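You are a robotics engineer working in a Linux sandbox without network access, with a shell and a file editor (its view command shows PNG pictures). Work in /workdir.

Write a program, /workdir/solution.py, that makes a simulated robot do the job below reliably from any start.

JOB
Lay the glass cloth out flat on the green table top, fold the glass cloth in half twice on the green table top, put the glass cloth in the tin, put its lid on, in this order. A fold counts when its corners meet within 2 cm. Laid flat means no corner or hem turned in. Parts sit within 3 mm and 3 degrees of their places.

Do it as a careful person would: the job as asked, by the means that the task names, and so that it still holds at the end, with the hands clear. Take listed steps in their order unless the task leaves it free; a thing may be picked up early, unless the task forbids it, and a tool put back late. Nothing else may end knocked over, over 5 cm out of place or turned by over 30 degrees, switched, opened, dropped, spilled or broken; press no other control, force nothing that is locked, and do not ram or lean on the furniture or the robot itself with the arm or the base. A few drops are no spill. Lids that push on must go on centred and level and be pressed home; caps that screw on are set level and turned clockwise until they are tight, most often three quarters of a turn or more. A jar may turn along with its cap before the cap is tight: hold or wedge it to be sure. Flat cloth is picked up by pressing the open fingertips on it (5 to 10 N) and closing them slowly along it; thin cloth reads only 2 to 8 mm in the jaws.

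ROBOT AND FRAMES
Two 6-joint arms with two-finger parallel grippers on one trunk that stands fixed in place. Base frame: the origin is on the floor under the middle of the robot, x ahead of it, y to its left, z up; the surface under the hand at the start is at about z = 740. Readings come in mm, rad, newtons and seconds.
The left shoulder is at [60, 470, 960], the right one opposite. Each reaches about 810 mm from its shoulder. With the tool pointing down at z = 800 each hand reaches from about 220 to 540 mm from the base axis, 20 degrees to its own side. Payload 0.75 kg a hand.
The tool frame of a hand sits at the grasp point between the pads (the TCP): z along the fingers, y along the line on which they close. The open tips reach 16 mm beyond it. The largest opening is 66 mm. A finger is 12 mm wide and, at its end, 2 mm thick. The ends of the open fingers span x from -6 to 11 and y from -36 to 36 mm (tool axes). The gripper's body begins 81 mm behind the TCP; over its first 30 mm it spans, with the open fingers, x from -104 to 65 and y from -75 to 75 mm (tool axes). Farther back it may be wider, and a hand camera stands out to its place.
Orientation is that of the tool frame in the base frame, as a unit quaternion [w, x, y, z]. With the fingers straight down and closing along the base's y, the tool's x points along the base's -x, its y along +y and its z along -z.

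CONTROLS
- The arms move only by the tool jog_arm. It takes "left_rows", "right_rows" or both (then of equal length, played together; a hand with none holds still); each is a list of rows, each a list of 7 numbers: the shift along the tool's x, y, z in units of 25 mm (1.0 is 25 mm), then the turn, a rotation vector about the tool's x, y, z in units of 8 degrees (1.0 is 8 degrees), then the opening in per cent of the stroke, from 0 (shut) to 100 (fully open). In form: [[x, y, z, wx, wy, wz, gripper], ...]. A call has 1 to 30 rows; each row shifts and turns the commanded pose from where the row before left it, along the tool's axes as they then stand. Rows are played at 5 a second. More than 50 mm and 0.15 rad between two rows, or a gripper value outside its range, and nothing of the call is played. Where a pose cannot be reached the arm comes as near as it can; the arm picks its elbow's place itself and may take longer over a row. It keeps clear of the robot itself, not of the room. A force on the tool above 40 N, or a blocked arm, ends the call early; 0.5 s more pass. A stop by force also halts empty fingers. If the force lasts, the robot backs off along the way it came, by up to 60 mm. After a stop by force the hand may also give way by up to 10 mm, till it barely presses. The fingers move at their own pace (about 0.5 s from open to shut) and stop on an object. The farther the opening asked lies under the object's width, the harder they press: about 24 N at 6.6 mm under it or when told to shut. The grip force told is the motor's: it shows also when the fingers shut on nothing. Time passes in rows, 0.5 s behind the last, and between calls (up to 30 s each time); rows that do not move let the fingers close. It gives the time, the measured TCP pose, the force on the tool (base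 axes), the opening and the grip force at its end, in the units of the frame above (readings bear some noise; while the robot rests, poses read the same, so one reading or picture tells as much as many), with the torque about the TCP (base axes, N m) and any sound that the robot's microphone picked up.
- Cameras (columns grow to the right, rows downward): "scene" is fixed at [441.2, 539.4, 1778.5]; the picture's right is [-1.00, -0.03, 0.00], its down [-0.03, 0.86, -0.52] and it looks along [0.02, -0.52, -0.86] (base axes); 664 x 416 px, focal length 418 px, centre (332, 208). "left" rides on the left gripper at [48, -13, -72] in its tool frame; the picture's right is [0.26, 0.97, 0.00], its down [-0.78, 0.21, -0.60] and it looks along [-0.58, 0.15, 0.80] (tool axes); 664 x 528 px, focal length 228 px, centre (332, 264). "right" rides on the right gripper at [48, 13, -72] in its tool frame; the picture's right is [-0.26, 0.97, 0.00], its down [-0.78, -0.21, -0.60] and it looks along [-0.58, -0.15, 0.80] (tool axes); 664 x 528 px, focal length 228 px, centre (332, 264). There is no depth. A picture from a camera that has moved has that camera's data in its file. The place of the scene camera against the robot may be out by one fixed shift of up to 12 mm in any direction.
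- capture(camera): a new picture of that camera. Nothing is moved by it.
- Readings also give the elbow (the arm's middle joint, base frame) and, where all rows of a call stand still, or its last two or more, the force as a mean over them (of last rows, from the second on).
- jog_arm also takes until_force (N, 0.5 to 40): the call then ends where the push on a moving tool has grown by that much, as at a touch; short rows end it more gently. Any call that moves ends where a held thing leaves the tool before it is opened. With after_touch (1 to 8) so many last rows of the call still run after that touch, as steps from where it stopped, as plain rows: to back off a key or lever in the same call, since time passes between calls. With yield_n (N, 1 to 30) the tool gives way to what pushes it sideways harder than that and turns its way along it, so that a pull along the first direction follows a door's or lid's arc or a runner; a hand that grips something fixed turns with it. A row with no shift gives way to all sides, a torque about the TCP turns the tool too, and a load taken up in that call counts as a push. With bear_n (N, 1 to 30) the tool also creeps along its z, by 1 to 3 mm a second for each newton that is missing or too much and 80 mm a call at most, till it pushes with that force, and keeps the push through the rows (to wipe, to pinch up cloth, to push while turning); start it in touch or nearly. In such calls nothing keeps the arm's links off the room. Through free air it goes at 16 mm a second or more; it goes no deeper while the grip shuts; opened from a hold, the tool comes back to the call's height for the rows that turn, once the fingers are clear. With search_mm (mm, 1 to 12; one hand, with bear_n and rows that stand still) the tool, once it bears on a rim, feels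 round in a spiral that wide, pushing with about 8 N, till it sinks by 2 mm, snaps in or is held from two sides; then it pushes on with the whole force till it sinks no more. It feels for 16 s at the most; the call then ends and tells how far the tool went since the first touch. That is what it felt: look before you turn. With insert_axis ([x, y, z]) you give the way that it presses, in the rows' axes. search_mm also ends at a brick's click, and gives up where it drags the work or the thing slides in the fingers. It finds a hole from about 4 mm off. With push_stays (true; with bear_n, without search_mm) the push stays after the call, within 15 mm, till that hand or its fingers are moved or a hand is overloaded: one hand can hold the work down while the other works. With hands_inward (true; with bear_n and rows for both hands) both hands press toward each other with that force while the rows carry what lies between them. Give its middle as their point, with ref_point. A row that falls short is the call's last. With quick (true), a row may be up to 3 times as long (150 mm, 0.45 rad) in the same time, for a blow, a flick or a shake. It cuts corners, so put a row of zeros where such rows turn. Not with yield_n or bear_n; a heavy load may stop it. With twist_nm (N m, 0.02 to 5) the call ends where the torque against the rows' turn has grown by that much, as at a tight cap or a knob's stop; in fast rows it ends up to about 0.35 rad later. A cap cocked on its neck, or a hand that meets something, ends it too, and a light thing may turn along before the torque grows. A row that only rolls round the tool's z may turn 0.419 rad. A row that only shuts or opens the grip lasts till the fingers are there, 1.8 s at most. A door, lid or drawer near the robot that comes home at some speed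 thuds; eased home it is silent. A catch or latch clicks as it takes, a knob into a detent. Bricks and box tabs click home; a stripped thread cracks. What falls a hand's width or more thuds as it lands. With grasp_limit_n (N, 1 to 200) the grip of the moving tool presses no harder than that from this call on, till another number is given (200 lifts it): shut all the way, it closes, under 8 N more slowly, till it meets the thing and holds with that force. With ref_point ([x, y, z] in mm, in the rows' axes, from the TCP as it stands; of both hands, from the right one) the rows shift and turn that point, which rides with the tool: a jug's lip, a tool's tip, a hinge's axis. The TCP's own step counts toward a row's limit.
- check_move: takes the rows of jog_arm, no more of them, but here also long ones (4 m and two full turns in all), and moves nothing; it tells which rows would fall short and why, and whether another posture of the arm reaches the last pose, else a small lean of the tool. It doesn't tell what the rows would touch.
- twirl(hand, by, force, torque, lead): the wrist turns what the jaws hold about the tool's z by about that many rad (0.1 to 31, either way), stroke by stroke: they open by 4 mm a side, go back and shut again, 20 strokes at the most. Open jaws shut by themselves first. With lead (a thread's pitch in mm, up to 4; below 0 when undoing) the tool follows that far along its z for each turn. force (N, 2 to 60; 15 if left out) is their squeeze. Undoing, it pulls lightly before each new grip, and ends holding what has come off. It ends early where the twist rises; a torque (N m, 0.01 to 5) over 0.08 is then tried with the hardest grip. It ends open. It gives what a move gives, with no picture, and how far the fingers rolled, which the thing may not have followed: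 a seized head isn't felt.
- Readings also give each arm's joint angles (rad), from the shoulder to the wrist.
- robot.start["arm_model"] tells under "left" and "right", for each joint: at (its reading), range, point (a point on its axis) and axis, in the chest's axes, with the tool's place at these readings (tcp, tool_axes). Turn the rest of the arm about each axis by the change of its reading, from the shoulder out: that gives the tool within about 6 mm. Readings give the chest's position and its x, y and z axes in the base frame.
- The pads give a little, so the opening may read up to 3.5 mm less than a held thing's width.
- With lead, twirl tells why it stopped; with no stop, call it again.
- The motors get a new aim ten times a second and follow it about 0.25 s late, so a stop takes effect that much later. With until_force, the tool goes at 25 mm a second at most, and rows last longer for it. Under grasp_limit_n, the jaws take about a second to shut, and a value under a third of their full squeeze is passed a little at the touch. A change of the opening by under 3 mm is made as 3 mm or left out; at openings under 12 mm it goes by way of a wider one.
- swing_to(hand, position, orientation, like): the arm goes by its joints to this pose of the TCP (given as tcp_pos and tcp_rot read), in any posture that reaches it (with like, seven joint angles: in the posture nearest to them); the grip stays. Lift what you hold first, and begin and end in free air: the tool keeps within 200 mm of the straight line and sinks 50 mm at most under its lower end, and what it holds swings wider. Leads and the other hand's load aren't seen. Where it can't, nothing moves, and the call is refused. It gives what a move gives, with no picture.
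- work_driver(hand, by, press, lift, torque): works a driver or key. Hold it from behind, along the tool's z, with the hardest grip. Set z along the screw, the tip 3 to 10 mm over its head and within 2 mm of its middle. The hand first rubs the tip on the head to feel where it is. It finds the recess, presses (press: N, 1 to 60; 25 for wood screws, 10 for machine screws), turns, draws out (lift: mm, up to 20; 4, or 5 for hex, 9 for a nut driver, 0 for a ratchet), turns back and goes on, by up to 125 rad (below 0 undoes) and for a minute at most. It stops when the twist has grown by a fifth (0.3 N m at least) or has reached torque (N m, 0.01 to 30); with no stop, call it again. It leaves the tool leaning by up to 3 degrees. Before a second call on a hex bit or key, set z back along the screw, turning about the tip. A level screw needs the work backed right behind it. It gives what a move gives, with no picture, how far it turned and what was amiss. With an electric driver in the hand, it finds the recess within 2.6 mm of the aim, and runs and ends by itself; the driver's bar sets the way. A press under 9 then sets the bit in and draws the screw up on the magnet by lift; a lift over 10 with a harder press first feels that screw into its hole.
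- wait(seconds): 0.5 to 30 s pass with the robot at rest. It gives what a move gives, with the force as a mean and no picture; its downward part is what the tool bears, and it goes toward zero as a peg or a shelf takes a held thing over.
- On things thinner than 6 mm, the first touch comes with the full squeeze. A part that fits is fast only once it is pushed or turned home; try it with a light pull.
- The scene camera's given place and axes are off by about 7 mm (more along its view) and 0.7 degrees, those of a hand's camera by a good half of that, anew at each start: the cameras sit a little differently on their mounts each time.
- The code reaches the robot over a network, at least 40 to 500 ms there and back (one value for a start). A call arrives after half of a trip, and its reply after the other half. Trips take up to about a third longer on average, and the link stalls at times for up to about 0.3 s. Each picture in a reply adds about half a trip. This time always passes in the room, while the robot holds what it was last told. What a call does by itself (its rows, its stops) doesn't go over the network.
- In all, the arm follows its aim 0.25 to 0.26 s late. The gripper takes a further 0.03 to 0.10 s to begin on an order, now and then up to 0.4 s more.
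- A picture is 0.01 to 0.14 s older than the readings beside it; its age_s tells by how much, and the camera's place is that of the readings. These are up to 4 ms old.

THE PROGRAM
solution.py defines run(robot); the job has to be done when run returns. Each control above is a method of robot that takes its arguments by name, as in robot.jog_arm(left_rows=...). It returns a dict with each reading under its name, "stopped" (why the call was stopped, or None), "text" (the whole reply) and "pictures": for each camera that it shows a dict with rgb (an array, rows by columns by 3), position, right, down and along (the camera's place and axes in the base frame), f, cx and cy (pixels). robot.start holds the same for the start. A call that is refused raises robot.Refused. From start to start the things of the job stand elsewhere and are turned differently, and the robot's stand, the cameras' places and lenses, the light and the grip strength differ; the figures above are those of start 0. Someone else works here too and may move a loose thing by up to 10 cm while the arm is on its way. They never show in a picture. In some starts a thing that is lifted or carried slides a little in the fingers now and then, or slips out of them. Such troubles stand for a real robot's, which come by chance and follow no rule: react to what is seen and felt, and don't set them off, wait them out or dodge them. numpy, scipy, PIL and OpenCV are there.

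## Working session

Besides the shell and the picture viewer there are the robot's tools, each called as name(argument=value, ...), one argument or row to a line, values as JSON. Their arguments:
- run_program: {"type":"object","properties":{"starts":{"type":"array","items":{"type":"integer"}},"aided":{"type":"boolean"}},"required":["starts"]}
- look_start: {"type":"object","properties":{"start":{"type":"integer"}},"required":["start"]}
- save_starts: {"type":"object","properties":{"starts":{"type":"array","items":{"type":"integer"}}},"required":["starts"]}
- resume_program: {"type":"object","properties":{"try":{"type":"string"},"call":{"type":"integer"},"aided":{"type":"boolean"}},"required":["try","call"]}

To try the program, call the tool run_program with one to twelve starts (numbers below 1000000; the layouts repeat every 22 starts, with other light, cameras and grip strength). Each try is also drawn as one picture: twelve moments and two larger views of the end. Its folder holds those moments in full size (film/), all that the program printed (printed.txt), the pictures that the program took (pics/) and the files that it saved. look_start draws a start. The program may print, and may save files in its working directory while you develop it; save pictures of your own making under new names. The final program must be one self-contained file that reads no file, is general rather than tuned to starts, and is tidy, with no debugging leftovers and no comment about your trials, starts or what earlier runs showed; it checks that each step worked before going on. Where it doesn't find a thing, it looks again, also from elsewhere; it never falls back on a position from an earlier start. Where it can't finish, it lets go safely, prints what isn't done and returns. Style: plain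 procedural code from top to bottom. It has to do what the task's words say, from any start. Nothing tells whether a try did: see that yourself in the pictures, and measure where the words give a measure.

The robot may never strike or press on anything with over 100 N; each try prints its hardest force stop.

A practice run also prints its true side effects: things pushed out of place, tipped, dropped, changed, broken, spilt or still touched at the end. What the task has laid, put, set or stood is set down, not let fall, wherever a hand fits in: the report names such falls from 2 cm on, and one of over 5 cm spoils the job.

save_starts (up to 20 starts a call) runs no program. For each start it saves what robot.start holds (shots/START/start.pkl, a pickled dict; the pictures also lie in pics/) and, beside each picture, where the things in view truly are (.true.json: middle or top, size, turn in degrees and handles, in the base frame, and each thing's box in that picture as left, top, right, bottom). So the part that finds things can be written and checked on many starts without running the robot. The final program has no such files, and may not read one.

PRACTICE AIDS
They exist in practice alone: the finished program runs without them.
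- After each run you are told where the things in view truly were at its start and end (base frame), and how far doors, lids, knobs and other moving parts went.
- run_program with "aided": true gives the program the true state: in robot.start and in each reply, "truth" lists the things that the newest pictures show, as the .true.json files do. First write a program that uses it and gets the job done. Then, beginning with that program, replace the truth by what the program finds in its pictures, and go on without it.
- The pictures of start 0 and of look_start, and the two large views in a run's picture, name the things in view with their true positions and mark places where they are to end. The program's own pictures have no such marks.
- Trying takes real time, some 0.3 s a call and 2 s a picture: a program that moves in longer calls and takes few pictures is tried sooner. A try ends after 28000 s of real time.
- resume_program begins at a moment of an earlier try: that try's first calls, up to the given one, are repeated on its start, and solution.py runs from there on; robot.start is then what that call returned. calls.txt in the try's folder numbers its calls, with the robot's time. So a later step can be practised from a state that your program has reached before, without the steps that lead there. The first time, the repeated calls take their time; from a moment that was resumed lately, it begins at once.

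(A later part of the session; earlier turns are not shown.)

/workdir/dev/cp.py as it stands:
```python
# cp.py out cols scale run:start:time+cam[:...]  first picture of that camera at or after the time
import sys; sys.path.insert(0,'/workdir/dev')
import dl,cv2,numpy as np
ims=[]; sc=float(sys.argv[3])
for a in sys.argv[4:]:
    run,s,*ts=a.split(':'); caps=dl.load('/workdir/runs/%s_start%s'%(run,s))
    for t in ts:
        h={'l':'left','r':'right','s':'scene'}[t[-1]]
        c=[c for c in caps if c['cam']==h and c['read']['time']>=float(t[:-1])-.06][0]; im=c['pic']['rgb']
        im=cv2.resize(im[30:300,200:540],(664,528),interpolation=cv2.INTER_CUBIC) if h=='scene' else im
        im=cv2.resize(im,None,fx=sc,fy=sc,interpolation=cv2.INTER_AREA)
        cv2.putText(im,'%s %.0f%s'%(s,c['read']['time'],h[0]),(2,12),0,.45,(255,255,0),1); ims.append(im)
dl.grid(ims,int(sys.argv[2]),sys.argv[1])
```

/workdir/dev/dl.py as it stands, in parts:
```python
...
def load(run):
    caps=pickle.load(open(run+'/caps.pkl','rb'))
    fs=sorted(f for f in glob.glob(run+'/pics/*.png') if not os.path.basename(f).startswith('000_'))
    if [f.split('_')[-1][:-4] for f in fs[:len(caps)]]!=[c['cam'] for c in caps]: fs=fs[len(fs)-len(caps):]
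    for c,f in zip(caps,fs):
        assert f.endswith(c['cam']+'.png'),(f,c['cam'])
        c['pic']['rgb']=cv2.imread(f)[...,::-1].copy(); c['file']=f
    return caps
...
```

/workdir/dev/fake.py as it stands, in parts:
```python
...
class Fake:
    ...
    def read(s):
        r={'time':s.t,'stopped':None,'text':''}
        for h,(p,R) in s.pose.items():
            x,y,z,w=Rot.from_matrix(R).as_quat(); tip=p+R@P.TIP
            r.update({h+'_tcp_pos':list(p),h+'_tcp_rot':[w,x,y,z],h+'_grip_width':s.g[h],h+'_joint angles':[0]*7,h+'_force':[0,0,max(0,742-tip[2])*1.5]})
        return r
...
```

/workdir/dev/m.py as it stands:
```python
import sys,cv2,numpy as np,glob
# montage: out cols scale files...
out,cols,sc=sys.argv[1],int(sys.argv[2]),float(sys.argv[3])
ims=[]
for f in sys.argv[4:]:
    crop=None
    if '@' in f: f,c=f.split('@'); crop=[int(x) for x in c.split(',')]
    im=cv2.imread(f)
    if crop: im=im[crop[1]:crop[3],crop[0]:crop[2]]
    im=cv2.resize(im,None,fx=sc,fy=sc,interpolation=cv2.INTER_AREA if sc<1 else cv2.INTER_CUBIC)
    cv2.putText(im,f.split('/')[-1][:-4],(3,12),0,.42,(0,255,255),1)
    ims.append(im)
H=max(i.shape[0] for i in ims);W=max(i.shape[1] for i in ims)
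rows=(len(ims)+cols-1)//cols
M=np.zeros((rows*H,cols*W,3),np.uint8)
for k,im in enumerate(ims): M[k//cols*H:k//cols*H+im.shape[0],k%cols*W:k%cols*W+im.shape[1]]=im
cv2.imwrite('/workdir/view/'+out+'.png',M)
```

```bash
cd /workdir; python3 dev/cp.py a 3 0.62 029:2:283s:283l:283r:292s:292l:292r:315s:315l:315r 2>&1 | tail -2; python3 - <<'E'
import sys; sys.path.insert(0,'dev')
import dl
caps=dl.load('/workdir/runs/029_start2')
print([(c['cam'][0],round(c['read']['time'],1)) for c in caps if 240<c['read']['time']<330])
print([t for c in caps if c['truth'] for t in c['truth'] if t['name']=='glass cloth'][-1])
E
ls runs/022_start9 runs/022_start9/film; tail -30 runs/029_start2/printed.txt
```

```text
[('l', 240.5), ('r', 240.5), ('s', 240.5), ('l', 244.6), ('r', 244.6), ('s', 244.6), ('s', 247.8), ('s', 252.6), ('l', 252.6), ('r', 252.6), ('l', 259.7), ('r', 259.7), ('s', 259.7), ('s', 259.7), ('l', 265.9), ('r', 265.9), ('l', 273.1), ('r', 273.1), ('s', 283.5), ('l', 283.5), ('r', 283.5), ('l', 293.0), ('r', 293.0), ('s', 293.0), ('l', 301.4), ('r', 301.4), ('s', 301.4), ('l', 309.7), ('r', 309.7), ('s', 309.7), ('l', 313.8), ('r', 313.8), ('s', 313.8), ('s', 317.5), ('s', 322.2), ('l', 322.2), ('r', 322.2), ('l', 328.9), ('r', 328.9), ('s', 328.9), ('s', 328.9)]
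{'name': 'glass cloth', 'centre': [453.0, -33.0, 744.0], 'corners': [[277.0, 128.0, 741.0], [295.0, -211.0, 752.0], [612.0, -165.0, 741.0], [626.0, 143.0, 746.0]], 'top_z': 766.0, 'own_corners': [[626.0, 143.0, 746.0], [580.0, -135.0, 744.0], [295.0, -211.0, 752.0], [277.0, 128.0, 741.0]], 'lies_open': 0.9}
runs/022_start9:
calls.txt
caps.pkl
d001_edgel.png
d002_edger.png
d003_fold1.png
d004_edgel.png
d005_edger.png
d006_fold2.png
d007_hoverr.png
film
film.png
log.txt
pics
printed.txt
solution.py
state_fold1.pkl
state_fold2.pkl
state_tin.pkl

runs/022_start9/film:
00_221s.png
01_223s.png
02_249s.png
03_256s.png
04_272s.png
05_294s.png
06_311s.png
07_336s.png
08_354s.png
09_365s.png
10_408s.png
11_427s.png
Not done: laying the cloth flat, folding it twice, putting it in the tin, putting the lid on (debug time limit).
```

View /workdir/view/a.png

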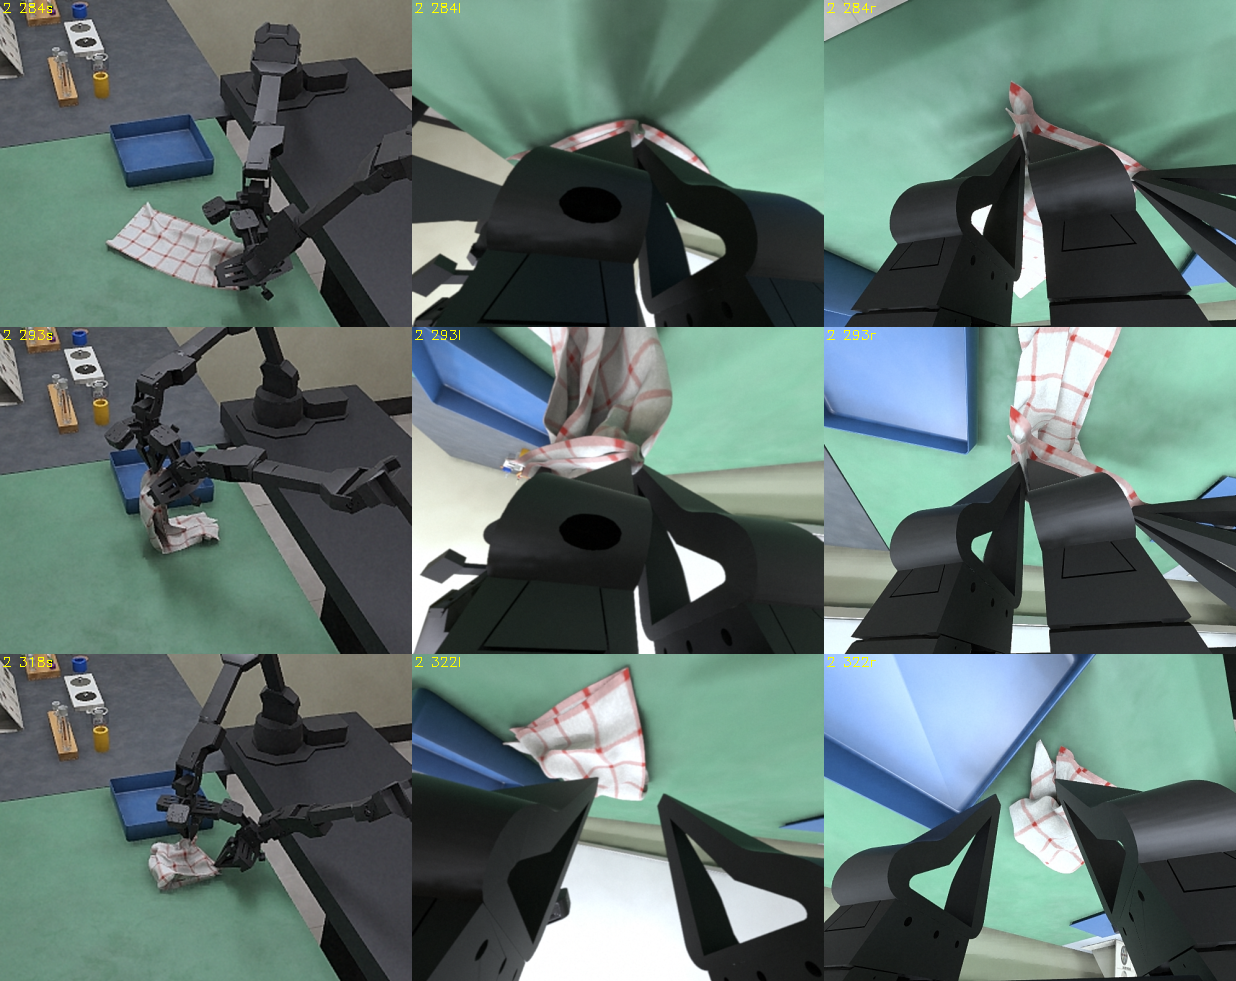

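```bash
cd /workdir; grep -v "  \. " runs/022_start9/log.txt | cut -c1-200 | head -60; sed -n '/def fold/,/^def lay_in/p' dev/parts_v3/p6.py | head -120; python3 dev/m.py a 3 0.6 runs/022_start9/film/0[2-9]*.png runs/022_start9/film/10*.png
```

```text
228.2 edge left [420.6 91.1] [420.7 97.3]
228.2 edge right [427.6 -254.0] [426.9 -258.2]
233.4 landing left=[-1.57 2.19 3.8] right=[-3.8 -1.84 2.98]
235.3 pressed left=([2.59 1.10 3.7] 14.2) right=([-2.04 0.95 1.69] 17.2)
239.0 LOST stopped in row 5 (left hand): the held thing left the tool; the commanded pose is now the measured one ((left [423.1 79.3 757.5] [420.3 82.7 746.4]) (right [431.8 -237.2 758.8] [431.4 -240.
249.2 TRUE tent open 0.82 top 802.0 ((264 83 744) (290 -262 751) (578 -251 745) (559 101 750))
255.8 TRUE fold hang open 0.11 top 949.0 ((412 243 776) (571 -53 796) (594 -46 776) (424 254 771))
265.7 TRUE fold1 open 0.52 top 765.0 ((374 227 754) (539 -55 741) (582 -56 742) (397 242 757))
271.0 TRUE survey open 0.52 top 765.0 ((374 227 754) (539 -55 741) (582 -56 742) (397 242 757))
271.0 STATE fold1
277.3 edge left [489.7 90.3] [493.6 94.0]
277.3 edge right [338.4 4.2] [332.6 1.86]
282.5 landing left=[-0.31 0.71 4.6] right=[0.93 1.86 6.7]
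284.4 pressed left=([3.6 1.48 4.3] 14.8) right=([1.95 8.5 6.6] 10.6)
294.1 TRUE tent open 0.47 top 787.0 ((384 209 755) (532 -38 741) (576 -27 742) (413 218 757))
300.7 TRUE fold hang open 0.07 top 944.0 ((234 48 764) (234 36 777) (240 77 768) (232 82 791))
310.7 TRUE fold2 open 0.28 top 756.0 ((272 45 746) (293 34 744) (294 79 741) (289 75 749))
316.9 TRUE survey open 0.28 top 756.0 ((272 45 746) (293 34 744) (294 79 741) (289 75 749))
316.9 STATE fold2
324.5 find right tin (0.23 [405.5 -483.1 0.45]) 121
324.5 calibrated scene=[0.00 0.00 0.00 0.00 0.00 0.00] left=[-0.00 0.00 0.00 -0.00 -0.00 -0.00] right=[0.62 0.04 -0.00 -2.07 0.24 0.07] left=[3.2 -4.1 3.2] right=[1.46 1.14 -5.6] ([409.1 -480.9 -5.6])
324.5 TRUE tin (410.0 -480.0 765.0) -90.0 tilt 0
329.0 corner right [292.0 75.0] place=[291.8 81.9] inward=-59.9 index=387 angles=[103.4 98.4 106.6]
333.6 landing right=[1.63 0.32 5.9]
335.5 pressed right=([-2.62 4.9 5.5] 11.6)
346.1 TRUE pad hang open 0.12 top 1031.0 ((324 12 1001) (331 -2 997) (303 117 778) (351 19 986))
353.5 TRUE over tin open 0.12 top 1046.0 ((460 -573 1026) (467 -587 1022) (464 -470 778) (482 -566 1005))
359.4 TRUE in tin held open 0.23 top 809.0 ((331 -412 749) (346 -419 745) (421 -395 745) (346 -401 750))
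364.4 TRUE tin open 0.27 top 797.0 ((318 -407 745) (346 -432 745) (423 -396 745) (327 -381 750))
367.2 STATE tin
373.6 find left lid (1.11 [443.8 243.6 7.9]) 147
373.6 TRUE tin lid (445.0 239.0 757.0) -80.0 tilt 0
386.1 find left lid (1.59 [350.5 8.7 88.2]) 148
386.1 TRUE tin lid (348.0 3.0 757.0) -89.0 tilt 0
392.5 find right tin (0.30 [409.1 -482.1 84.2]) 128
392.5 TRUE tin (410.0 -480.0 765.0) -90.0 tilt 0
396.7 find right lid (0.61 [344.9 3.6 85.2]) 128
396.7 TRUE tin lid (348.0 3.0 757.0) -89.0 tilt 0
401.7 find right lid (0.72 [344.2 3.3 85.5]) 129
401.7 TRUE tin lid (347.0 3.0 757.0) -89.0 tilt 0
401.7 lid [344.9 3.6 85.2] [344.2 3.3 85.5] tin [409.1 -482.1 84.2] tip [407.6 -481.1 755.2]
411.9 TRUE tin lid (410.0 -481.0 807.0) -174.0 tilt 0
411.9 TRUE tin (410.0 -480.0 765.0) -90.0 tilt 0
414.8 TRUE tin lid (414.0 -479.0 807.0) -174.0 tilt 0
414.8 TRUE tin (410.0 -480.0 765.0) -90.0 tilt 0
416.8 LOST stopped in row 3 (right hand): the force on the tool passed its limit at 40 N (the readings are from after the stop); the commanded pose is now the measured one ((right [419.3 -482.6 817.2]
416.8 TRUE tin lid (414.0 -479.0 807.0) -174.0 tilt 0
416.8 TRUE tin (410.0 -480.0 765.0) -90.0 tilt 0
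421.7 TRUE tin lid (408.0 -479.0 807.0) -174.0 tilt 0
421.7 TRUE tin (410.0 -480.0 765.0) -90.0 tilt 0
def fold_along(spots, centre, line, way):
    """Lift the cloth by both ends of its middle line and drag it out doubled.

    It comes to lie about centre, dragged toward the bearing way with the hands abreast along line.
    """
    if not take(spots, edge_below):
        return False
    tips = {hand: pose_of(hand)[0][:2] for hand in HANDS}
    span = hands_apart()
    carry([{hand: at(tips[hand], TABLE + 60) for hand in HANDS}], 80)
    true_cloth("tent", True); [snap(hand) for hand in HANDS]  #D
    ends = {hand: centre + (CLOTH / 4 - 10) * direction(way) + SIDE[hand] * span / 2 * direction(line)
            for hand in HANDS}
    stations = dragging(ends, -(CLOTH / 2 + 40) * direction(way), CLOTH / 2 + 5)
    halfway = {hand: (at(tips[hand], TABLE + 205) + stations[0][hand]) / 2 for hand in HANDS}
    carry([{hand: at(tips[hand], TABLE + z) for hand in HANDS} for z in (130, 205)] + [halfway] + stations[:1], 120)
    true_cloth("fold hang", True); [snap(hand) for hand in HANDS]  #D
    held = carry(stations[1:], 140)
    let_go(HANDS)
    return held


def strip_place():
    """Where the cloth lies after one fold: askew, so that both hands get at its middle line."""
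    return np.array([408.0, max(50.0, beside_tin() + 222)])


def pad_place():
    """Where the cloth lies after two folds."""
    return np.array([370.0, max(-30.0, beside_tin() + 125)])


def first_fold(view):
    near_left, near_right, far_right, far_left = rectangle(view, 0)
    grip = FOLD["opening"][0], FOLD["inset"][0]
    spots = {"left": edge_spot(far_left, near_left, *grip), "right": edge_spot(near_right, far_right, *grip)}
    return fold_along(spots, strip_place(), 120, 210)


def second_fold(view):
    near_left, near_right, far_right, far_left = rectangle(view, 30)
    grip = FOLD["opening"][1], FOLD["inset"][1]
    spots = {"left": edge_spot(far_right, far_left, *grip), "right": edge_spot(near_left, near_right, *grip)}
    return fold_along(spots, pad_place(), 85, -5)
```

View /workdir/view/a.png

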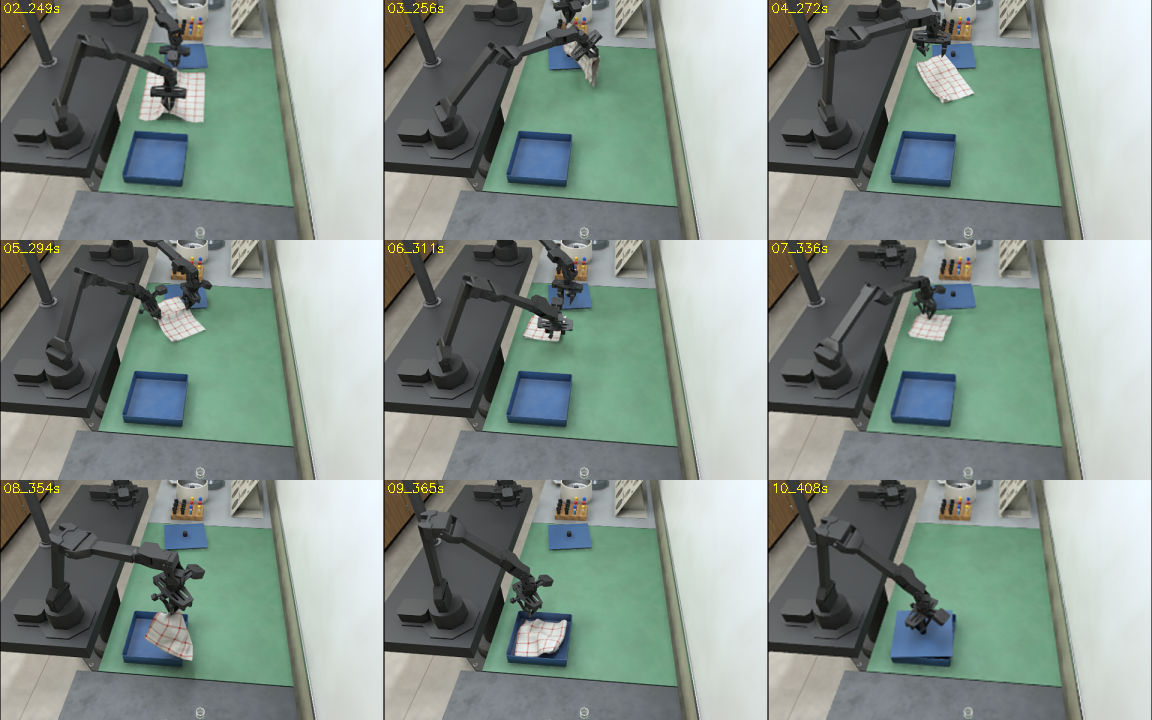

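```bash
cd /workdir; cat > /tmp/e1.py <<'E'
import re,sys,numpy as np
np.set_printoptions(precision=0,suppress=True,linewidth=200)
def corners(l):
    return np.array(re.findall(r'-?\d+',l.split('((')[1]),float).reshape(4,3)
for s in [0,1,2,3,6,7,10,13]:
    L=open('/workdir/runs/029_start%d/log.txt'%s).read().split('\n')
    ang=45 if s not in(7,) else -33
    F=np.array([[np.cos(np.radians(ang)),np.sin(np.radians(ang)),0],[-np.sin(np.radians(ang)),np.cos(np.radians(ang)),0],[0,0,1]])
    act=False
    for l in L:
        if ' HELD ' in l:
            act=float(l.split('span')[1].split()[0])>200
            if act: print(s,l[:90])
        if act and ' TRUE ' in l and '((' in l:
            tag=l.split()[2]; c=corners(l)
            if tag=='taken':
                o=np.argsort(c[:,0]); near=sorted(o[:2],key=lambda i:-c[i,1]); far=sorted(o[2:],key=lambda i:-c[i,1]); continue
            p=c@F.T
            if tag=='out': print('   out  free L,R',p[far[0]]-[0,0,740],p[far[1]]-[0,0,740],'width',round(p[far[0],1]-p[far[1],1]))
            if tag in('end','free'): print('   %-4s top-bottom L'%tag,p[near[0]]-p[far[0]],'R',p[near[1]]-p[far[1]],' free',p[far[0]]-[0,0,740],p[far[1]]-[0,0,740],'topw',round(p[near[0],1]-p[near[1],1]))
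            if tag=='free': act=False
E
python3 /tmp/e1.py
```

```text
0 202.3 HELD [[18.6 18.5] [20.4 20.9]] span 308.2 side 348.7
   out  free L,R [ 268. -159.   10.] [ 238. -506.    1.] width 346
   out  free L,R [ 267. -166.    7.] [ 247. -512.    1.] width 346
   out  free L,R [ 274. -160.    6.] [ 242. -505.    1.] width 345
   end  top-bottom L [ 8. -4. 12.] R [ 4. 20. 34.]  free [ 274. -160.    7.] [ 245. -508.    1.] topw 324
   free top-bottom L [ 4. -5.  5.] R [-11.  11.   5.]  free [ 274. -160.    8.] [ 245. -508.    1.] topw 332
0 426.9 HELD [[16.9 17.2] [22.0 22.5]] span 305.9 side 345.6
   out  free L,R [ 211. -157.    1.] [ 208. -496.    9.] width 339
   out  free L,R [ 209. -163.    1.] [ 211. -503.    9.] width 341
   out  free L,R [ 211. -160.    1.] [ 212. -503.    9.] width 344
   end  top-bottom L [11.  1. 36.] R [ 7.  8. 21.]  free [ 210. -159.    1.] [ 206. -496.    8.] topw 330
   free top-bottom L [ -5. -11.  19.] R [-1.  8. -2.]  free [ 210. -155.    1.] [ 204. -499.    9.] topw 325
1 244.8 HELD [[16.7 15.7] [25.2 19.5]] span 307.7 side 348.4
   out  free L,R [ 258. -132.    2.] [ 204. -482.    1.] width 350
   out  free L,R [ 249. -139.    2.] [ 206. -491.    1.] width 353
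   out  free L,R [ 238. -147.    2.] [ 204. -501.    1.] width 354
   end  top-bottom L [  6. -12.  19.] R [18. 10. 30.]  free [ 237. -148.    2.] [ 206. -501.    1.] topw 332
   free top-bottom L [-25. -19.   2.] R [ 9.  8. 23.]  free [ 237. -148.    1.] [ 204. -502.    1.] topw 327
1 521.0 HELD [[18.2 17.7] [18.3 18.2]] span 314.0 side 359.2
   out  free L,R [ 245. -144.    8.] [ 207. -491.    9.] width 348
   out  free L,R [ 227. -165.    8.] [ 244. -514.   10.] width 349
   out  free L,R [ 247. -143.    7.] [ 218. -491.    9.] width 349
   end  top-bottom L [ 7. -7. 18.] R [ 5.  2. 17.]  free [ 247. -143.    7.] [ 219. -491.    6.] topw 339
   free top-bottom L [ 7. -6.  1.] R [-10.   8.   1.]  free [ 247. -142.    6.] [ 221. -491.    6.] topw 335
2 213.2 HELD [[22.7 32.6] [18.7 18.3]] span 286.0 side 359.5
   out  free L,R [ 185. -183.    5.] [ 252. -525.    6.] width 342
   out  free L,R [ 197. -162.    5.] [ 231. -506.    7.] width 344
   out  free L,R [ 206. -155.    5.] [ 221. -499.    8.] width 344
   end  top-bottom L [ 16. -14.  34.] R [ 6. 17. 21.]  free [ 206. -154.    5.] [ 222. -499.    8.] topw 314
   free top-bottom L [ 2. -8.  0.] R [ 0. 13. 17.]  free [ 208. -153.    5.] [ 221. -501.    6.] topw 328
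3 203.8 HELD [[16.5 16.0] [17.3 16.4]] span 307.5 side 351.2
   out  free L,R [ 238. -141.    1.] [ 215. -488.    4.] width 347
   out  free L,R [ 238. -147.    1.] [ 215. -495.    4.] width 348
   out  free L,R [ 235. -148.    1.] [ 212. -496.    4.] width 348
   end  top-bottom L [ 2. -9. 40.] R [-4. 13. 10.]  free [ 234. -148.    1.] [ 214. -496.    5.] topw 325
   free top-bottom L [ -4. -11.  20.] R [5. 2. 7.]  free [ 233. -147.    1.] [ 214. -496.    1.] topw 336
6 178.5 HELD [[17.0 19.6] [21.4 18.9]] span 309.0 side 357.3
   out  free L,R [ 256. -173.    6.] [ 261. -520.    1.] width 347
   out  free L,R [ 265. -166.    7.] [ 257. -513.    1.] width 347
   out  free L,R [ 283. -156.    7.] [ 245. -501.    1.] width 346
   end  top-bottom L [ 11. -17.  34.] R [12.  1. 37.]  free [ 283. -156.    7.] [ 243. -501.    1.] topw 327
   free top-bottom L [  4. -16.   7.] R [-6.  1. 17.]  free [ 283. -156.    6.] [ 244. -503.    1.] topw 330
7 412.6 HELD [[17.5 18.5] [18.1 15.5]] span 313.8 side 357.2
   out  free L,R [265. 456.   6.] [255. 108.   5.] width 347
   out  free L,R [275. 467.   6.] [252. 119.   5.] width 348
   out  free L,R [276. 473.   6.] [246. 125.   5.] width 347
   end  top-bottom L [ 1. -7.  3.] R [11. 10. 30.]  free [278. 472.   7.] [239. 126.   5.] topw 330
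   free top-bottom L [ 1. -7.  1.] R [14. 14.  6.]  free [278. 472.   4.] [238. 126.   5.] topw 326
10 526.6 HELD [[18.2 18.6] [18.2 16.6]] span 305.7 side 354.9
   out  free L,R [ 224. -172.    5.] [ 263. -515.    1.] width 343
   out  free L,R [ 233. -161.    5.] [ 257. -505.    1.] width 344
   out  free L,R [ 226. -164.    4.] [ 258. -507.    1.] width 343
   end  top-bottom L [ 7. -7. 24.] R [ 1.  8. 22.]  free [ 226. -163.    3.] [ 259. -506.    1.] topw 329
   free top-bottom L [-0.  4.  3.] R [-12.  18.   0.]  free [ 221. -170.    5.] [ 259. -508.    1.] topw 324
13 281.7 HELD [[16.1 16.0] [12.5 13.9]] span 308.6 side 340.5
   out  free L,R [ 216. -148.    1.] [ 218. -501.    6.] width 353
   out  free L,R [ 221. -146.    1.] [ 212. -498.    7.] width 352
   out  free L,R [ 225. -146.    1.] [ 207. -497.    7.] width 351
   end  top-bottom L [ 4. -9. 28.] R [ 7. 18. 18.]  free [ 224. -145.    1.] [ 206. -494.    9.] topw 321
   free top-bottom L [ 3.  0. 10.] R [-12.  23.  11.]  free [ 221. -153.    1.] [ 216. -508.    6.] topw 332
```

```bash
cd /workdir; python3 dev/cp.py a 4 0.48 029:3:224s:224l:224r:227l:227r:229s:233l:233r 029:13:302s:302l:302r:305l:305r:307s:311l:311r
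```

```text
(no output)
```

View /workdir/view/a.png

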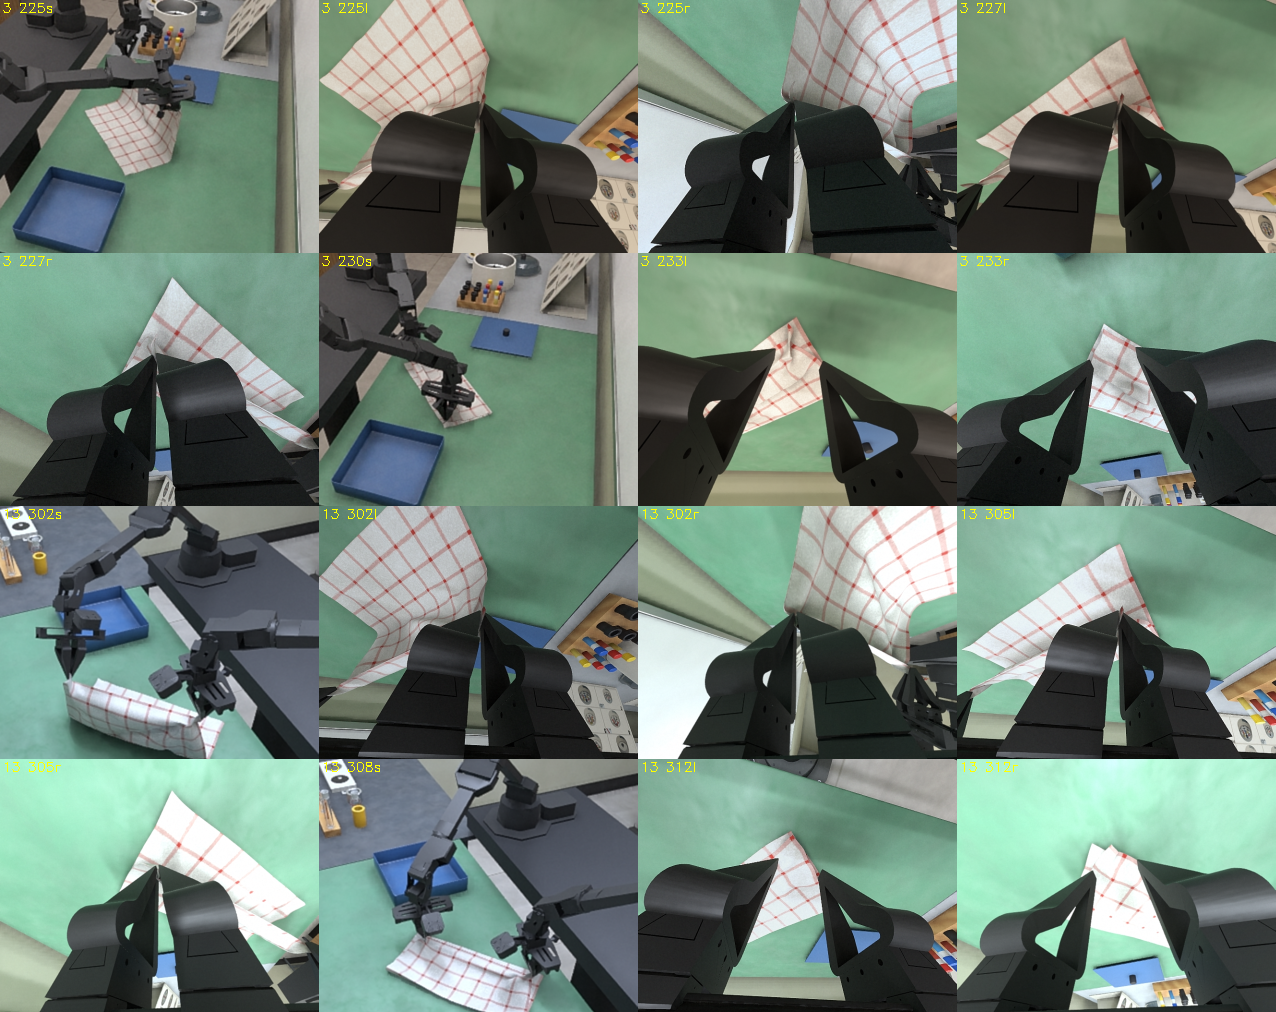

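```bash
cd /workdir; ls -d runs/01[0-9]_* | tr '\n' ' '; ls runs/013_start9 | head -40 | tr '\n' ' '; python3 - <<'E'
import glob,cv2,numpy as np
rows=[]
for d in sorted(glob.glob('/workdir/runs/013_start*'),key=lambda s:int(s.split('start')[1])):
    fs=[f for f in sorted(glob.glob(d+'/d*.png')) if 'survey' in f or 'flat' in f]
    ims=[]
    for j,f in enumerate(fs[:8]):
        im=cv2.imread(f); h=im.shape[0]; im=cv2.resize(im[int(h*.1):int(h*.9),int(h*.1):int(h*.9)],(165,165),interpolation=cv2.INTER_AREA); cv2.putText(im,d.split('start')[1]+':%d'%j,(2,12),0,.42,(0,255,255),1); ims.append(im)
    ims+=[np.zeros((165,165,3),np.uint8)]*(8-len(ims)); rows.append(np.hstack(ims))
print(len(rows))
cv2.imwrite('/workdir/view/a.png',np.vstack(rows[:6])); cv2.imwrite('/workdir/view/b.png',np.vstack(rows[6:]))
E
```

```text
runs/010_start3 runs/011_start3 runs/012_start0 runs/012_start1 runs/012_start13 runs/012_start16 runs/012_start18 runs/012_start2 runs/012_start20 runs/012_start3 runs/012_start4 runs/012_start5 runs/012_start7 runs/012_start9 runs/013_start0 runs/013_start1 runs/013_start13 runs/013_start16 runs/013_start18 runs/013_start2 runs/013_start20 runs/013_start3 runs/013_start4 runs/013_start5 runs/013_start7 runs/013_start9 runs/014_start9 runs/015_start9 runs/016_start9 runs/017_start9 runs/018_start5 runs/019_start9 calls.txt caps.pkl d001_survey.png d002_hoverr.png d003_survey.png d004_hoverl.png d005_hoverr.png d006_rell.png d007_relr.png d008_survey.png d009_hoverl.png d010_hoverr.png d011_rell.png d012_relr.png d013_survey.png d014_hoverl.png d015_hoverr.png d016_rell.png d017_relr.png d018_flat.png d019_edgel.png d020_edger.png d021_rell.png d022_relr.png d023_fold1.png d024_edgel.png d025_edger.png d026_rell.png d027_relr.png d028_fold2.png film film.png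 log.txt pics printed.txt solution.py state_end.pkl state_flat.pkl state_fold1.pkl state_room.pkl 12
```

View /workdir/view/a.png

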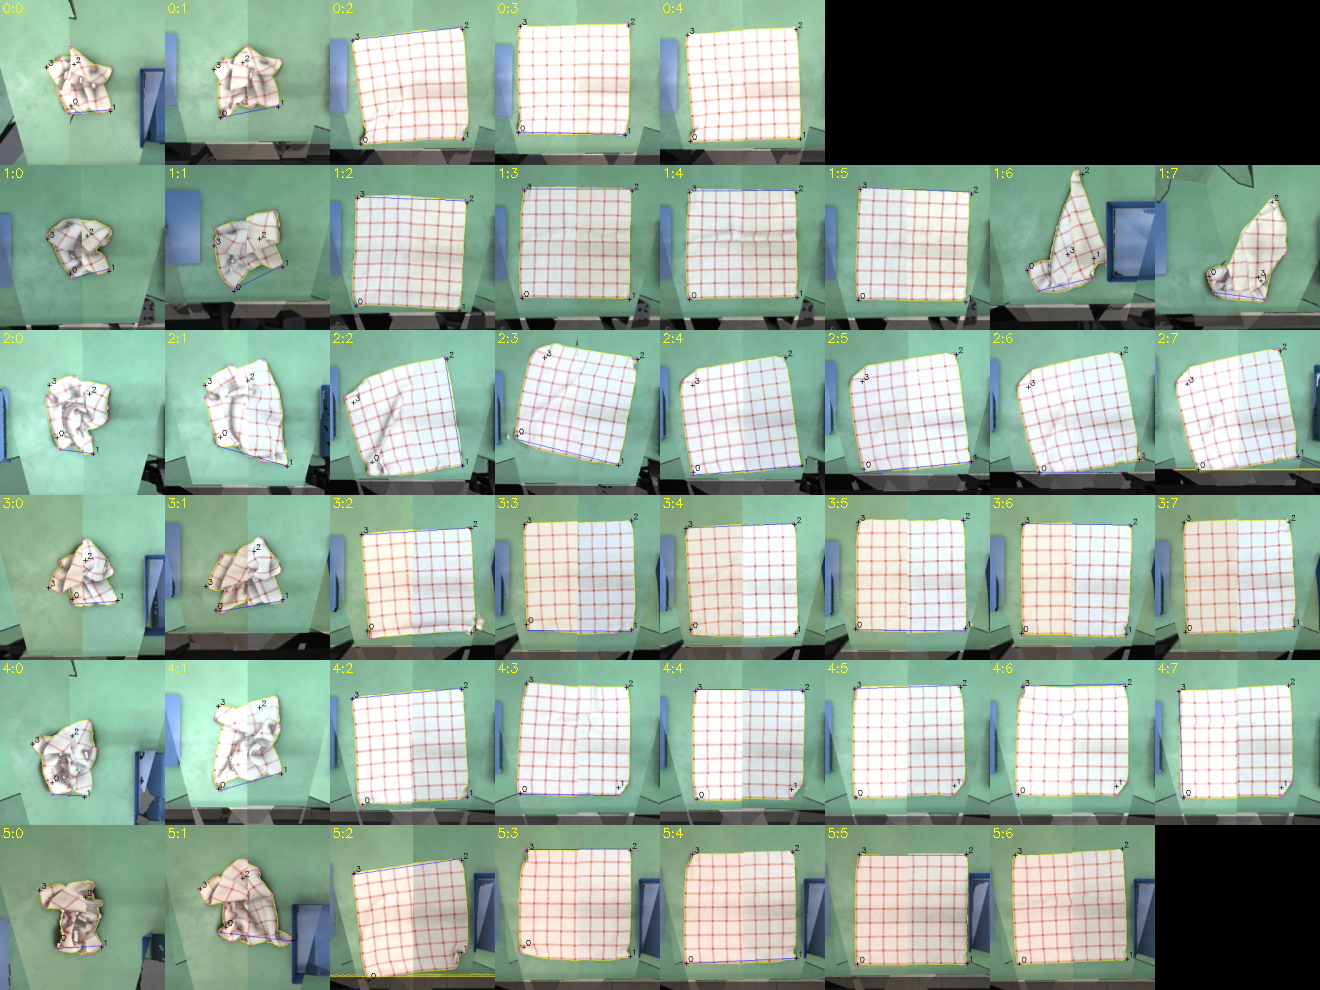

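View /workdir/view/b.png

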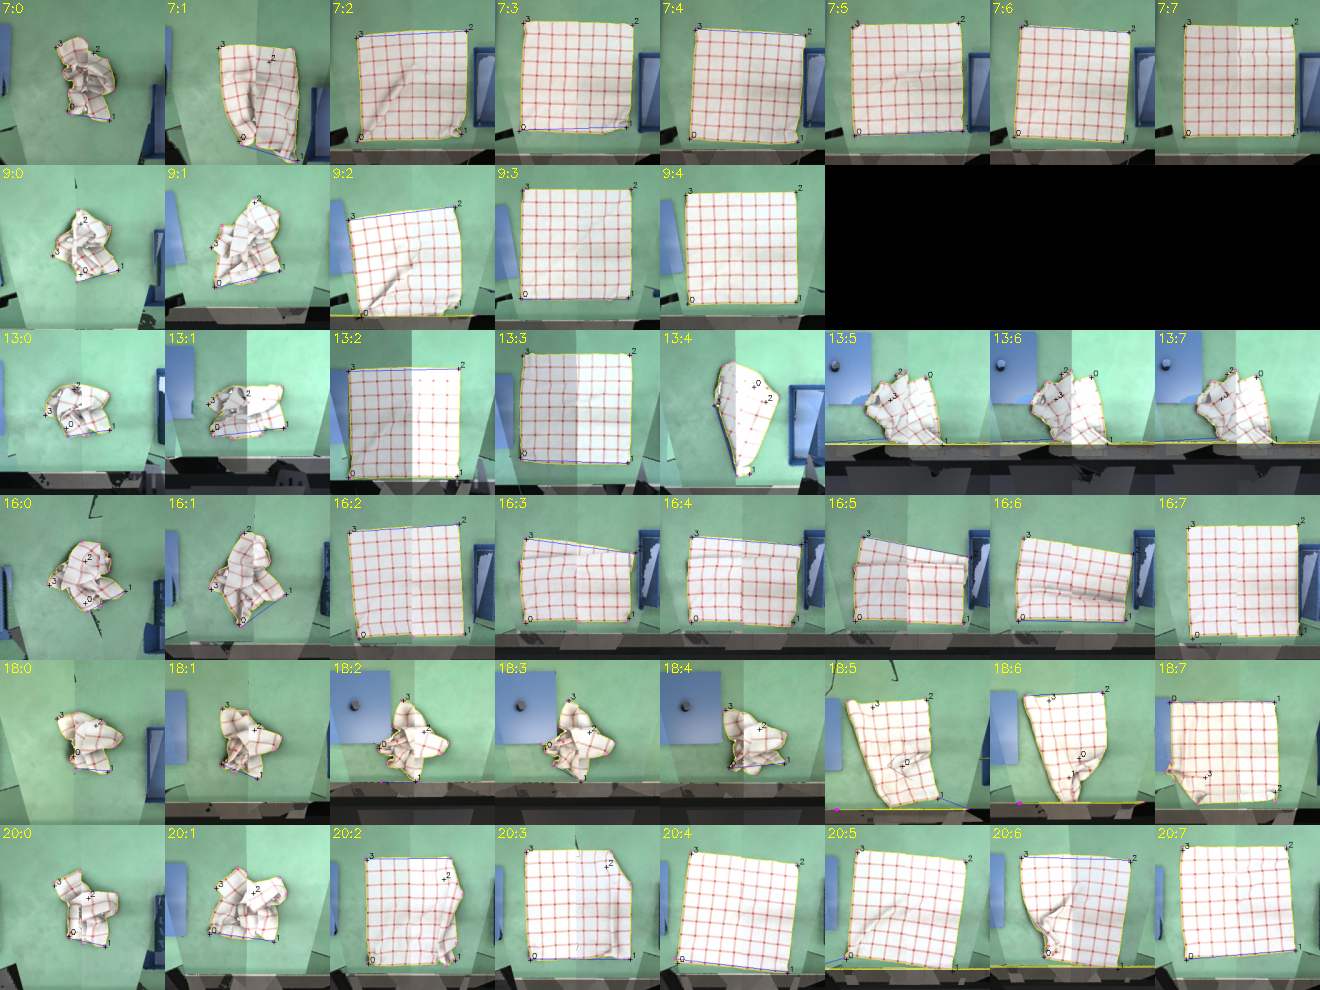

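```bash
cd /workdir; python3 - <<'E'
import re
s=open('runs/013_start9/solution.py').read()
for name in ['corner_spot','pinch_place','plan_pinch','let_go','lay_out','dragging','stretch_hem','hem_spots','grips_for']:
    m=re.search(r'^def %s\(.*?(?=^def |^# ---)'%name,s,re.S|re.M)
    if m: print(m.group(0).rstrip(),'\n')
print(re.findall(r'^def (\w+)',s,re.M)[60:110])
print([l for l in s.split('\n') if re.match(r'[A-Z_, ]+ = ',l)][-10:])
E
grep -n "PINCH\|def corner_spot" -A3 dev/parts_v5/p5.py | head -40; cat dev/x12.py | head -60
```

```text
def corner_spot(corner, toward, care):
    """How to pinch a corner whose hem runs about toward that bearing.

    A spot tells the place on the outline, the bearing along which the fingers close,
    the way from the place to the fingertips and how much the bearing matters.
    """
    turn = 45 * np.sign(wrapped(toward - corner["inward"]))
    along, across = corner["inward"] + turn, corner["inward"] - turn
    return dict(corner, closing=along, care=care, opening=PINCH["opening"],
                inset=PINCH["along"] * direction(along) + PINCH["across"] * direction(across)) 

def plan_pinch(spots):
    """The tool axes with which the hands can pinch their spots together, or None."""
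    tips = {hand: at(spot["place"] + spot["inset"], TABLE) for hand, spot in spots.items()}
    ways = {hand: postures(hand, tips[hand], spot["closing"] + 90, lambda turn, tilt: (
        tilt ** 2 / 30 + 0.3 * abs(tilt) + spot["care"] * abs(wrapped(turn, 180))), 40, 10)
        for hand, spot in spots.items()}
    plan = keep_apart(tips, ways)
    return plan and plan[0] 

def let_go(hands):
    """Open the fingers just over the table and draw them up out of the cloth."""
    tips = {hand: aim_of(hand)[0][:2] for hand in hands}
    if len(hands) == 2 and PINCH["release"] == 1:
        move({hand: (at(tips[hand], TABLE + 6), None, None) for hand in hands}, speed=100, rest=3)
        press(tips, 3.0)
        set_grip(hands, 50)
    elif len(hands) == 2 and PINCH["release"] == 2:
        move({hand: (at(tips[hand], TABLE + 3), None, None) for hand in hands}, speed=100)
        set_grip(hands, 24)
        move({hand: (at(tips[hand] + 38 * unit(tips[hand] - tips[OTHER[hand]]), TABLE + 8), None, None) for hand in hands}, speed=70)
    else:
        move({hand: (at(tips[hand], TABLE + 3), None, None) for hand in hands}, speed=100)
        set_grip(hands, 34)
    move({hand: (at(aim_of(hand)[0], TABLE + 90), None, None) for hand in hands}, speed=150) 

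def lay_out(span, inward, short):
    """Drag the hanging cloth onto the table, toward the robot or away from it, and let go.

    Laid short, its far hem ends up nearer the robot. Returns about where its centre lies.
    """
    near = NEAR_HEM + PINCH["across"]
    if inward:
        runs = [(x, near) for x in range(520 if short else 700, 400, -20)]
    else:
        runs = [(near - 10, x) for x in range(615, 400, -15)]
    for start, end in runs:
        stations = dragging(abreast(end, 0, span), [start - end, 0], CLOTH)
        if plan_carry([stations[0], stations[-1]])[1] < 260:
            break
    note("lay", start, end)  #D
    carry(stations[:1], 200)
    true_cloth("hang", True)  #D
    carry(stations[1:], 200)
    let_go(HANDS)
    return np.array([end + (1 if inward else -1) * min(abs(start - end), CLOTH) / 2, state["middle"]]) 

def dragging(ends, back, drop):
    """Stations on which cloth that hangs down by drop is dragged out from ends + back to ends."""
    return [{hand: at(end[:2] + share * np.asarray(back), TABLE + 6 + rise * drop)
             for hand, end in ends.items()} for share, rise in
            ((1.0, 1.11), (0.98, 1.02), (0.75, 0.82), (0.5, 0.55), (0.25, 0.24), (0.1, 0.07), (0.03, 0.01), (0, 0))] 

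def stretch_hem():
    """Lift the cloth clear of the table and part the hands until its hem is just taut."""
    tips = {hand: aim_of(hand)[0] for hand in HANDS}
    span = min(hands_apart() - 12, CLOTH - 75)
    middle = (tips["left"] + tips["right"]) / 2
    lifted = {hand: middle + span / 2 * unit(tips[hand] - middle) + 80 * UP for hand in HANDS}
    held = carry([lifted, abreast(440, 200, span), abreast(440, 400, span)], 220)
    while held and span < CLOTH + 50:
        span += 24 if span < CLOTH - 90 else 12
        held = carry([abreast(440, 400, span)], 120)
        note("span", span, hands_apart(), span - hands_apart())  #D
        if span - hands_apart() > 14:
            return hands_apart() + 2
    return span 

['lid_carried_to', 'shift_lid', 'make_room', 'survey', 'corner_spot', 'as_hem', 'plan_pinch', 'over', 'corner_below', 'edge_below', 'holds_cloth', 'upward_force', 'press', 'pinch', 'take', 'let_go', 'plan_carry', 'carry', 'dragging', 'abreast', 'hands_apart', 'flatness_faults', 'bluntness', 'likely_hems', 'length_of', 'pull_corner', 'part_corners', 'fetch_cloth', 'stretch_hem', 'lay_out', 'lay_flat', 'four_corners', 'edge_spot', 'fold_along', 'first_fold', 'second_fold', 'begin', '_fmt', 'note', 'trace', 'record', 'true_cloth', 'true_thing', 'draw', 'dump_state', 'start_no', 'resume', 'variant', 'closeup', 'round_hook']
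['GRIPPER_HULL = np.array([[x, s * y, z] for s in (1, -1) for x, y, z in (', 'GRIPPER_BALLS = np.array([', 'STAND_FRONT, STAND_TOP = 174.0, 835.0', 'TABLE = 740.0', 'CLOTH = 346.0', 'TIN_HALF, TIN_RIM = 112.7, 790.0', 'LID_HALF, LID_PLATE, KNOB_TOP, KNOB_WIDTH = 114.0, 751.0, 774.0, 24.0', 'NEAR_HEM = 245.0', 'PINCH = {"along": 13.0, "across": 9.0, "opening": 32.0, "release": 0}', 'FOLD = {"scoop": True}']
7:PINCH = {"opening": 44.0, "margin": 3.0}
8-
9-
10-def survey(centre=None):
--
33:def corner_spot(corner, layers=1, facing=False, care=1.0):
34-    """How to pinch a corner: how wide the fingers are open and how far inside its edges they stand.
35-
36-    Facing it, the hand has its camera on the corner's side. Care weighs a good posture against the other hand's.
--
38:    return dict(corner, layers=layers, facing=facing, care=care, margin=PINCH["margin"] + 2.0 * (layers == 2),
39:                opening=PINCH["opening"] + 4.5 * (layers - 1))
40-
41-
42-def pinch_place(spot, axes=None):

FLAT_TRIES=8
def run(robot):
    resume(robot,'/workdir/runs/013_start9/state_flat.pkl')
    view=table_view([snap(c) for c in HANDS+('scene',)],np.array([425.,-80]),330,1.5)
    globals()['is_folded']=(lambda f: lambda *a: f(*a) or True)(is_folded)
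    view=fold_twice(view)
    put_in_tin(view); pairs('TIN'); snap('right')
    travel({"right": viewpoint("right", at(state['tin'], TIN_RIM), 380)}); snap('right'); dump_state('tin')
    put_lid_on()
```

```bash
cd /workdir; sed -n '/^def round_hook/,$p' runs/013_start9/solution.py | head -40; grep -n "scoop" -B3 -A12 runs/013_start9/solution.py | sed -n 1,70p; grep -h "PINCH\|VARIANT\|variant" runs/013_start{0,3,7}/log.txt | head -30
```

```text
def round_hook(attempt,faults):
    PINCH.update(zip(('along','across','opening','release'),V[(start_no()+attempt//2)%len(V)])); note('VAR',PINCH)
    return faults or ('again' if attempt<4 else '')
def held_closeups(tag):
    true_cloth(tag,True)
    for h in HANDS: closeup(tag+h[0],h,_D['rel'][h])
_lg=let_go
def let_go(hands):
    _D['rel']={h:pose_of(h)[0][:2] for h in hands}; _lg(hands)
    if len(hands)==2:
        move({h:(None,None,STROKE) for h in hands}); held_closeups('rel')
def run(robot):
    begin(robot)
    FOLD['scoop']=start_no()%2==0
    try:
        make_room()
        dump_state('room')
        try: view=lay_flat()
        except Unfinished as e:
            note('UNFINISHED',e); view=survey(); draw('last',view)
        dump_state('flat'); PINCH['release']=0
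        if view['area']>.9*CLOTH**2:
            note('FOLD1',FOLD,first_fold(view))
            view=survey(np.array([NEAR_HEM+CLOTH/4+15,state['middle']])); draw('fold1',view,four_corners(view)); dump_state('fold1')
            note('FOLD2',second_fold(view))
            view=survey(); draw('fold2',view,four_corners(view))
    except Unfinished as e:
        note('UNFINISHED',e)
    dump_state('end')
1214-
1215-# ---------------------------------------------------------------- folding
1216-
1217:FOLD = {"scoop": True}
1218-
1219-
1220-def four_corners(view):
1221-    """The corners of a rectangle of cloth: near left, near right, far right, far left."""
1222-    outline = view["outline"]
1223-    return np.array([outline[np.argmax(outline @ way)] for way in ([-1, 1], [-1, -1], [1, -1], [1, 1])])
1224-
1225-
1226:def edge_spot(first, second, scoop):
1227-    """How to pinch the middle of an edge that runs counter-clockwise from first to second."""
1228-    inward = bearing(second - first) + 90
1229-    return {"place": (first + second) / 2, "inward": inward, "care": 1.0,
1230:            "closing": inward if scoop else inward + 90, "opening": 40.0 if scoop else 44.0,
1231-            "inset": 12 * direction(inward)}
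1232-
1233-
1234-def fold_along(spots, ends, way):
1235-    """Lift the cloth by both ends of its middle line and drag it out, doubled, that way."""
1236-    if not take(spots, edge_below):
1237-        return False
1238-    tips = {hand: pose_of(hand)[0] for hand in HANDS}
1239-    middle, run = (tips["left"] + tips["right"]) / 2, unit(tips["left"] - tips["right"])
1240-    span = hands_apart() - (14 if spots["left"]["closing"] == spots["left"]["inward"] else 0)
1241-    lifted = [{hand: at(middle + SIDE[hand] * span / 2 * run, TABLE + z) for hand in HANDS} for z in (40, 120, 205)]
1242-    centre, line = ends
--
1252-
1253-def first_fold(view):
1254-    near_left, near_right, far_right, far_left = four_corners(view)
1255:    spots = {"left": edge_spot(far_left, near_left, FOLD["scoop"]), "right": edge_spot(near_right, far_right, FOLD["scoop"])}
1256-    return fold_along(spots, (np.array([NEAR_HEM + 22, state["middle"]]), 90), 180)
1257-
1258-
1259-def second_fold(view):
1260-    near_left, near_right, far_right, far_left = four_corners(view)
1261-    near, far = edge_spot(near_left, near_right, True), edge_spot(far_right, far_left, True)
1262-    y = max(85.0, solid("tin", state["tin"])[:, 1].max() + CLOTH / 2 + 70)
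1263-    y = min(y, solid("lid", state["lid"])[:, 1].min() - 35)
1264-    for spots, line in (({"left": far, "right": near}, 0), ({"left": near, "right": far}, 180)):
1265-        if plan_pinch(spots):
1266-            return fold_along(spots, (np.array([NEAR_HEM + 95, y]), line), 90)
1267-    return False
--
1361-        move({h:(None,None,STROKE) for h in hands}); held_closeups('rel')
1362-def run(robot):
1363-    begin(robot)
1364:    FOLD['scoop']=start_no()%2==0
1365-    try:
1366-        make_room()
1367-        dump_state('room')
1368-        try: view=lay_flat()
1369-        except Unfinished as e:
1370-            note('UNFINISHED',e); view=survey(); draw('last',view)
1371-        dump_state('flat'); PINCH['release']=0
1372-        if view['area']>.9*CLOTH**2:
1373-            note('FOLD1',FOLD,first_fold(view))
1374-            view=survey(np.array([NEAR_HEM+CLOTH/4+15,state['middle']])); draw('fold1',view,four_corners(view)); dump_state('fold1')
1375-            note('FOLD2',second_fold(view))
1376-            view=survey(); draw('fold2',view,four_corners(view))
```

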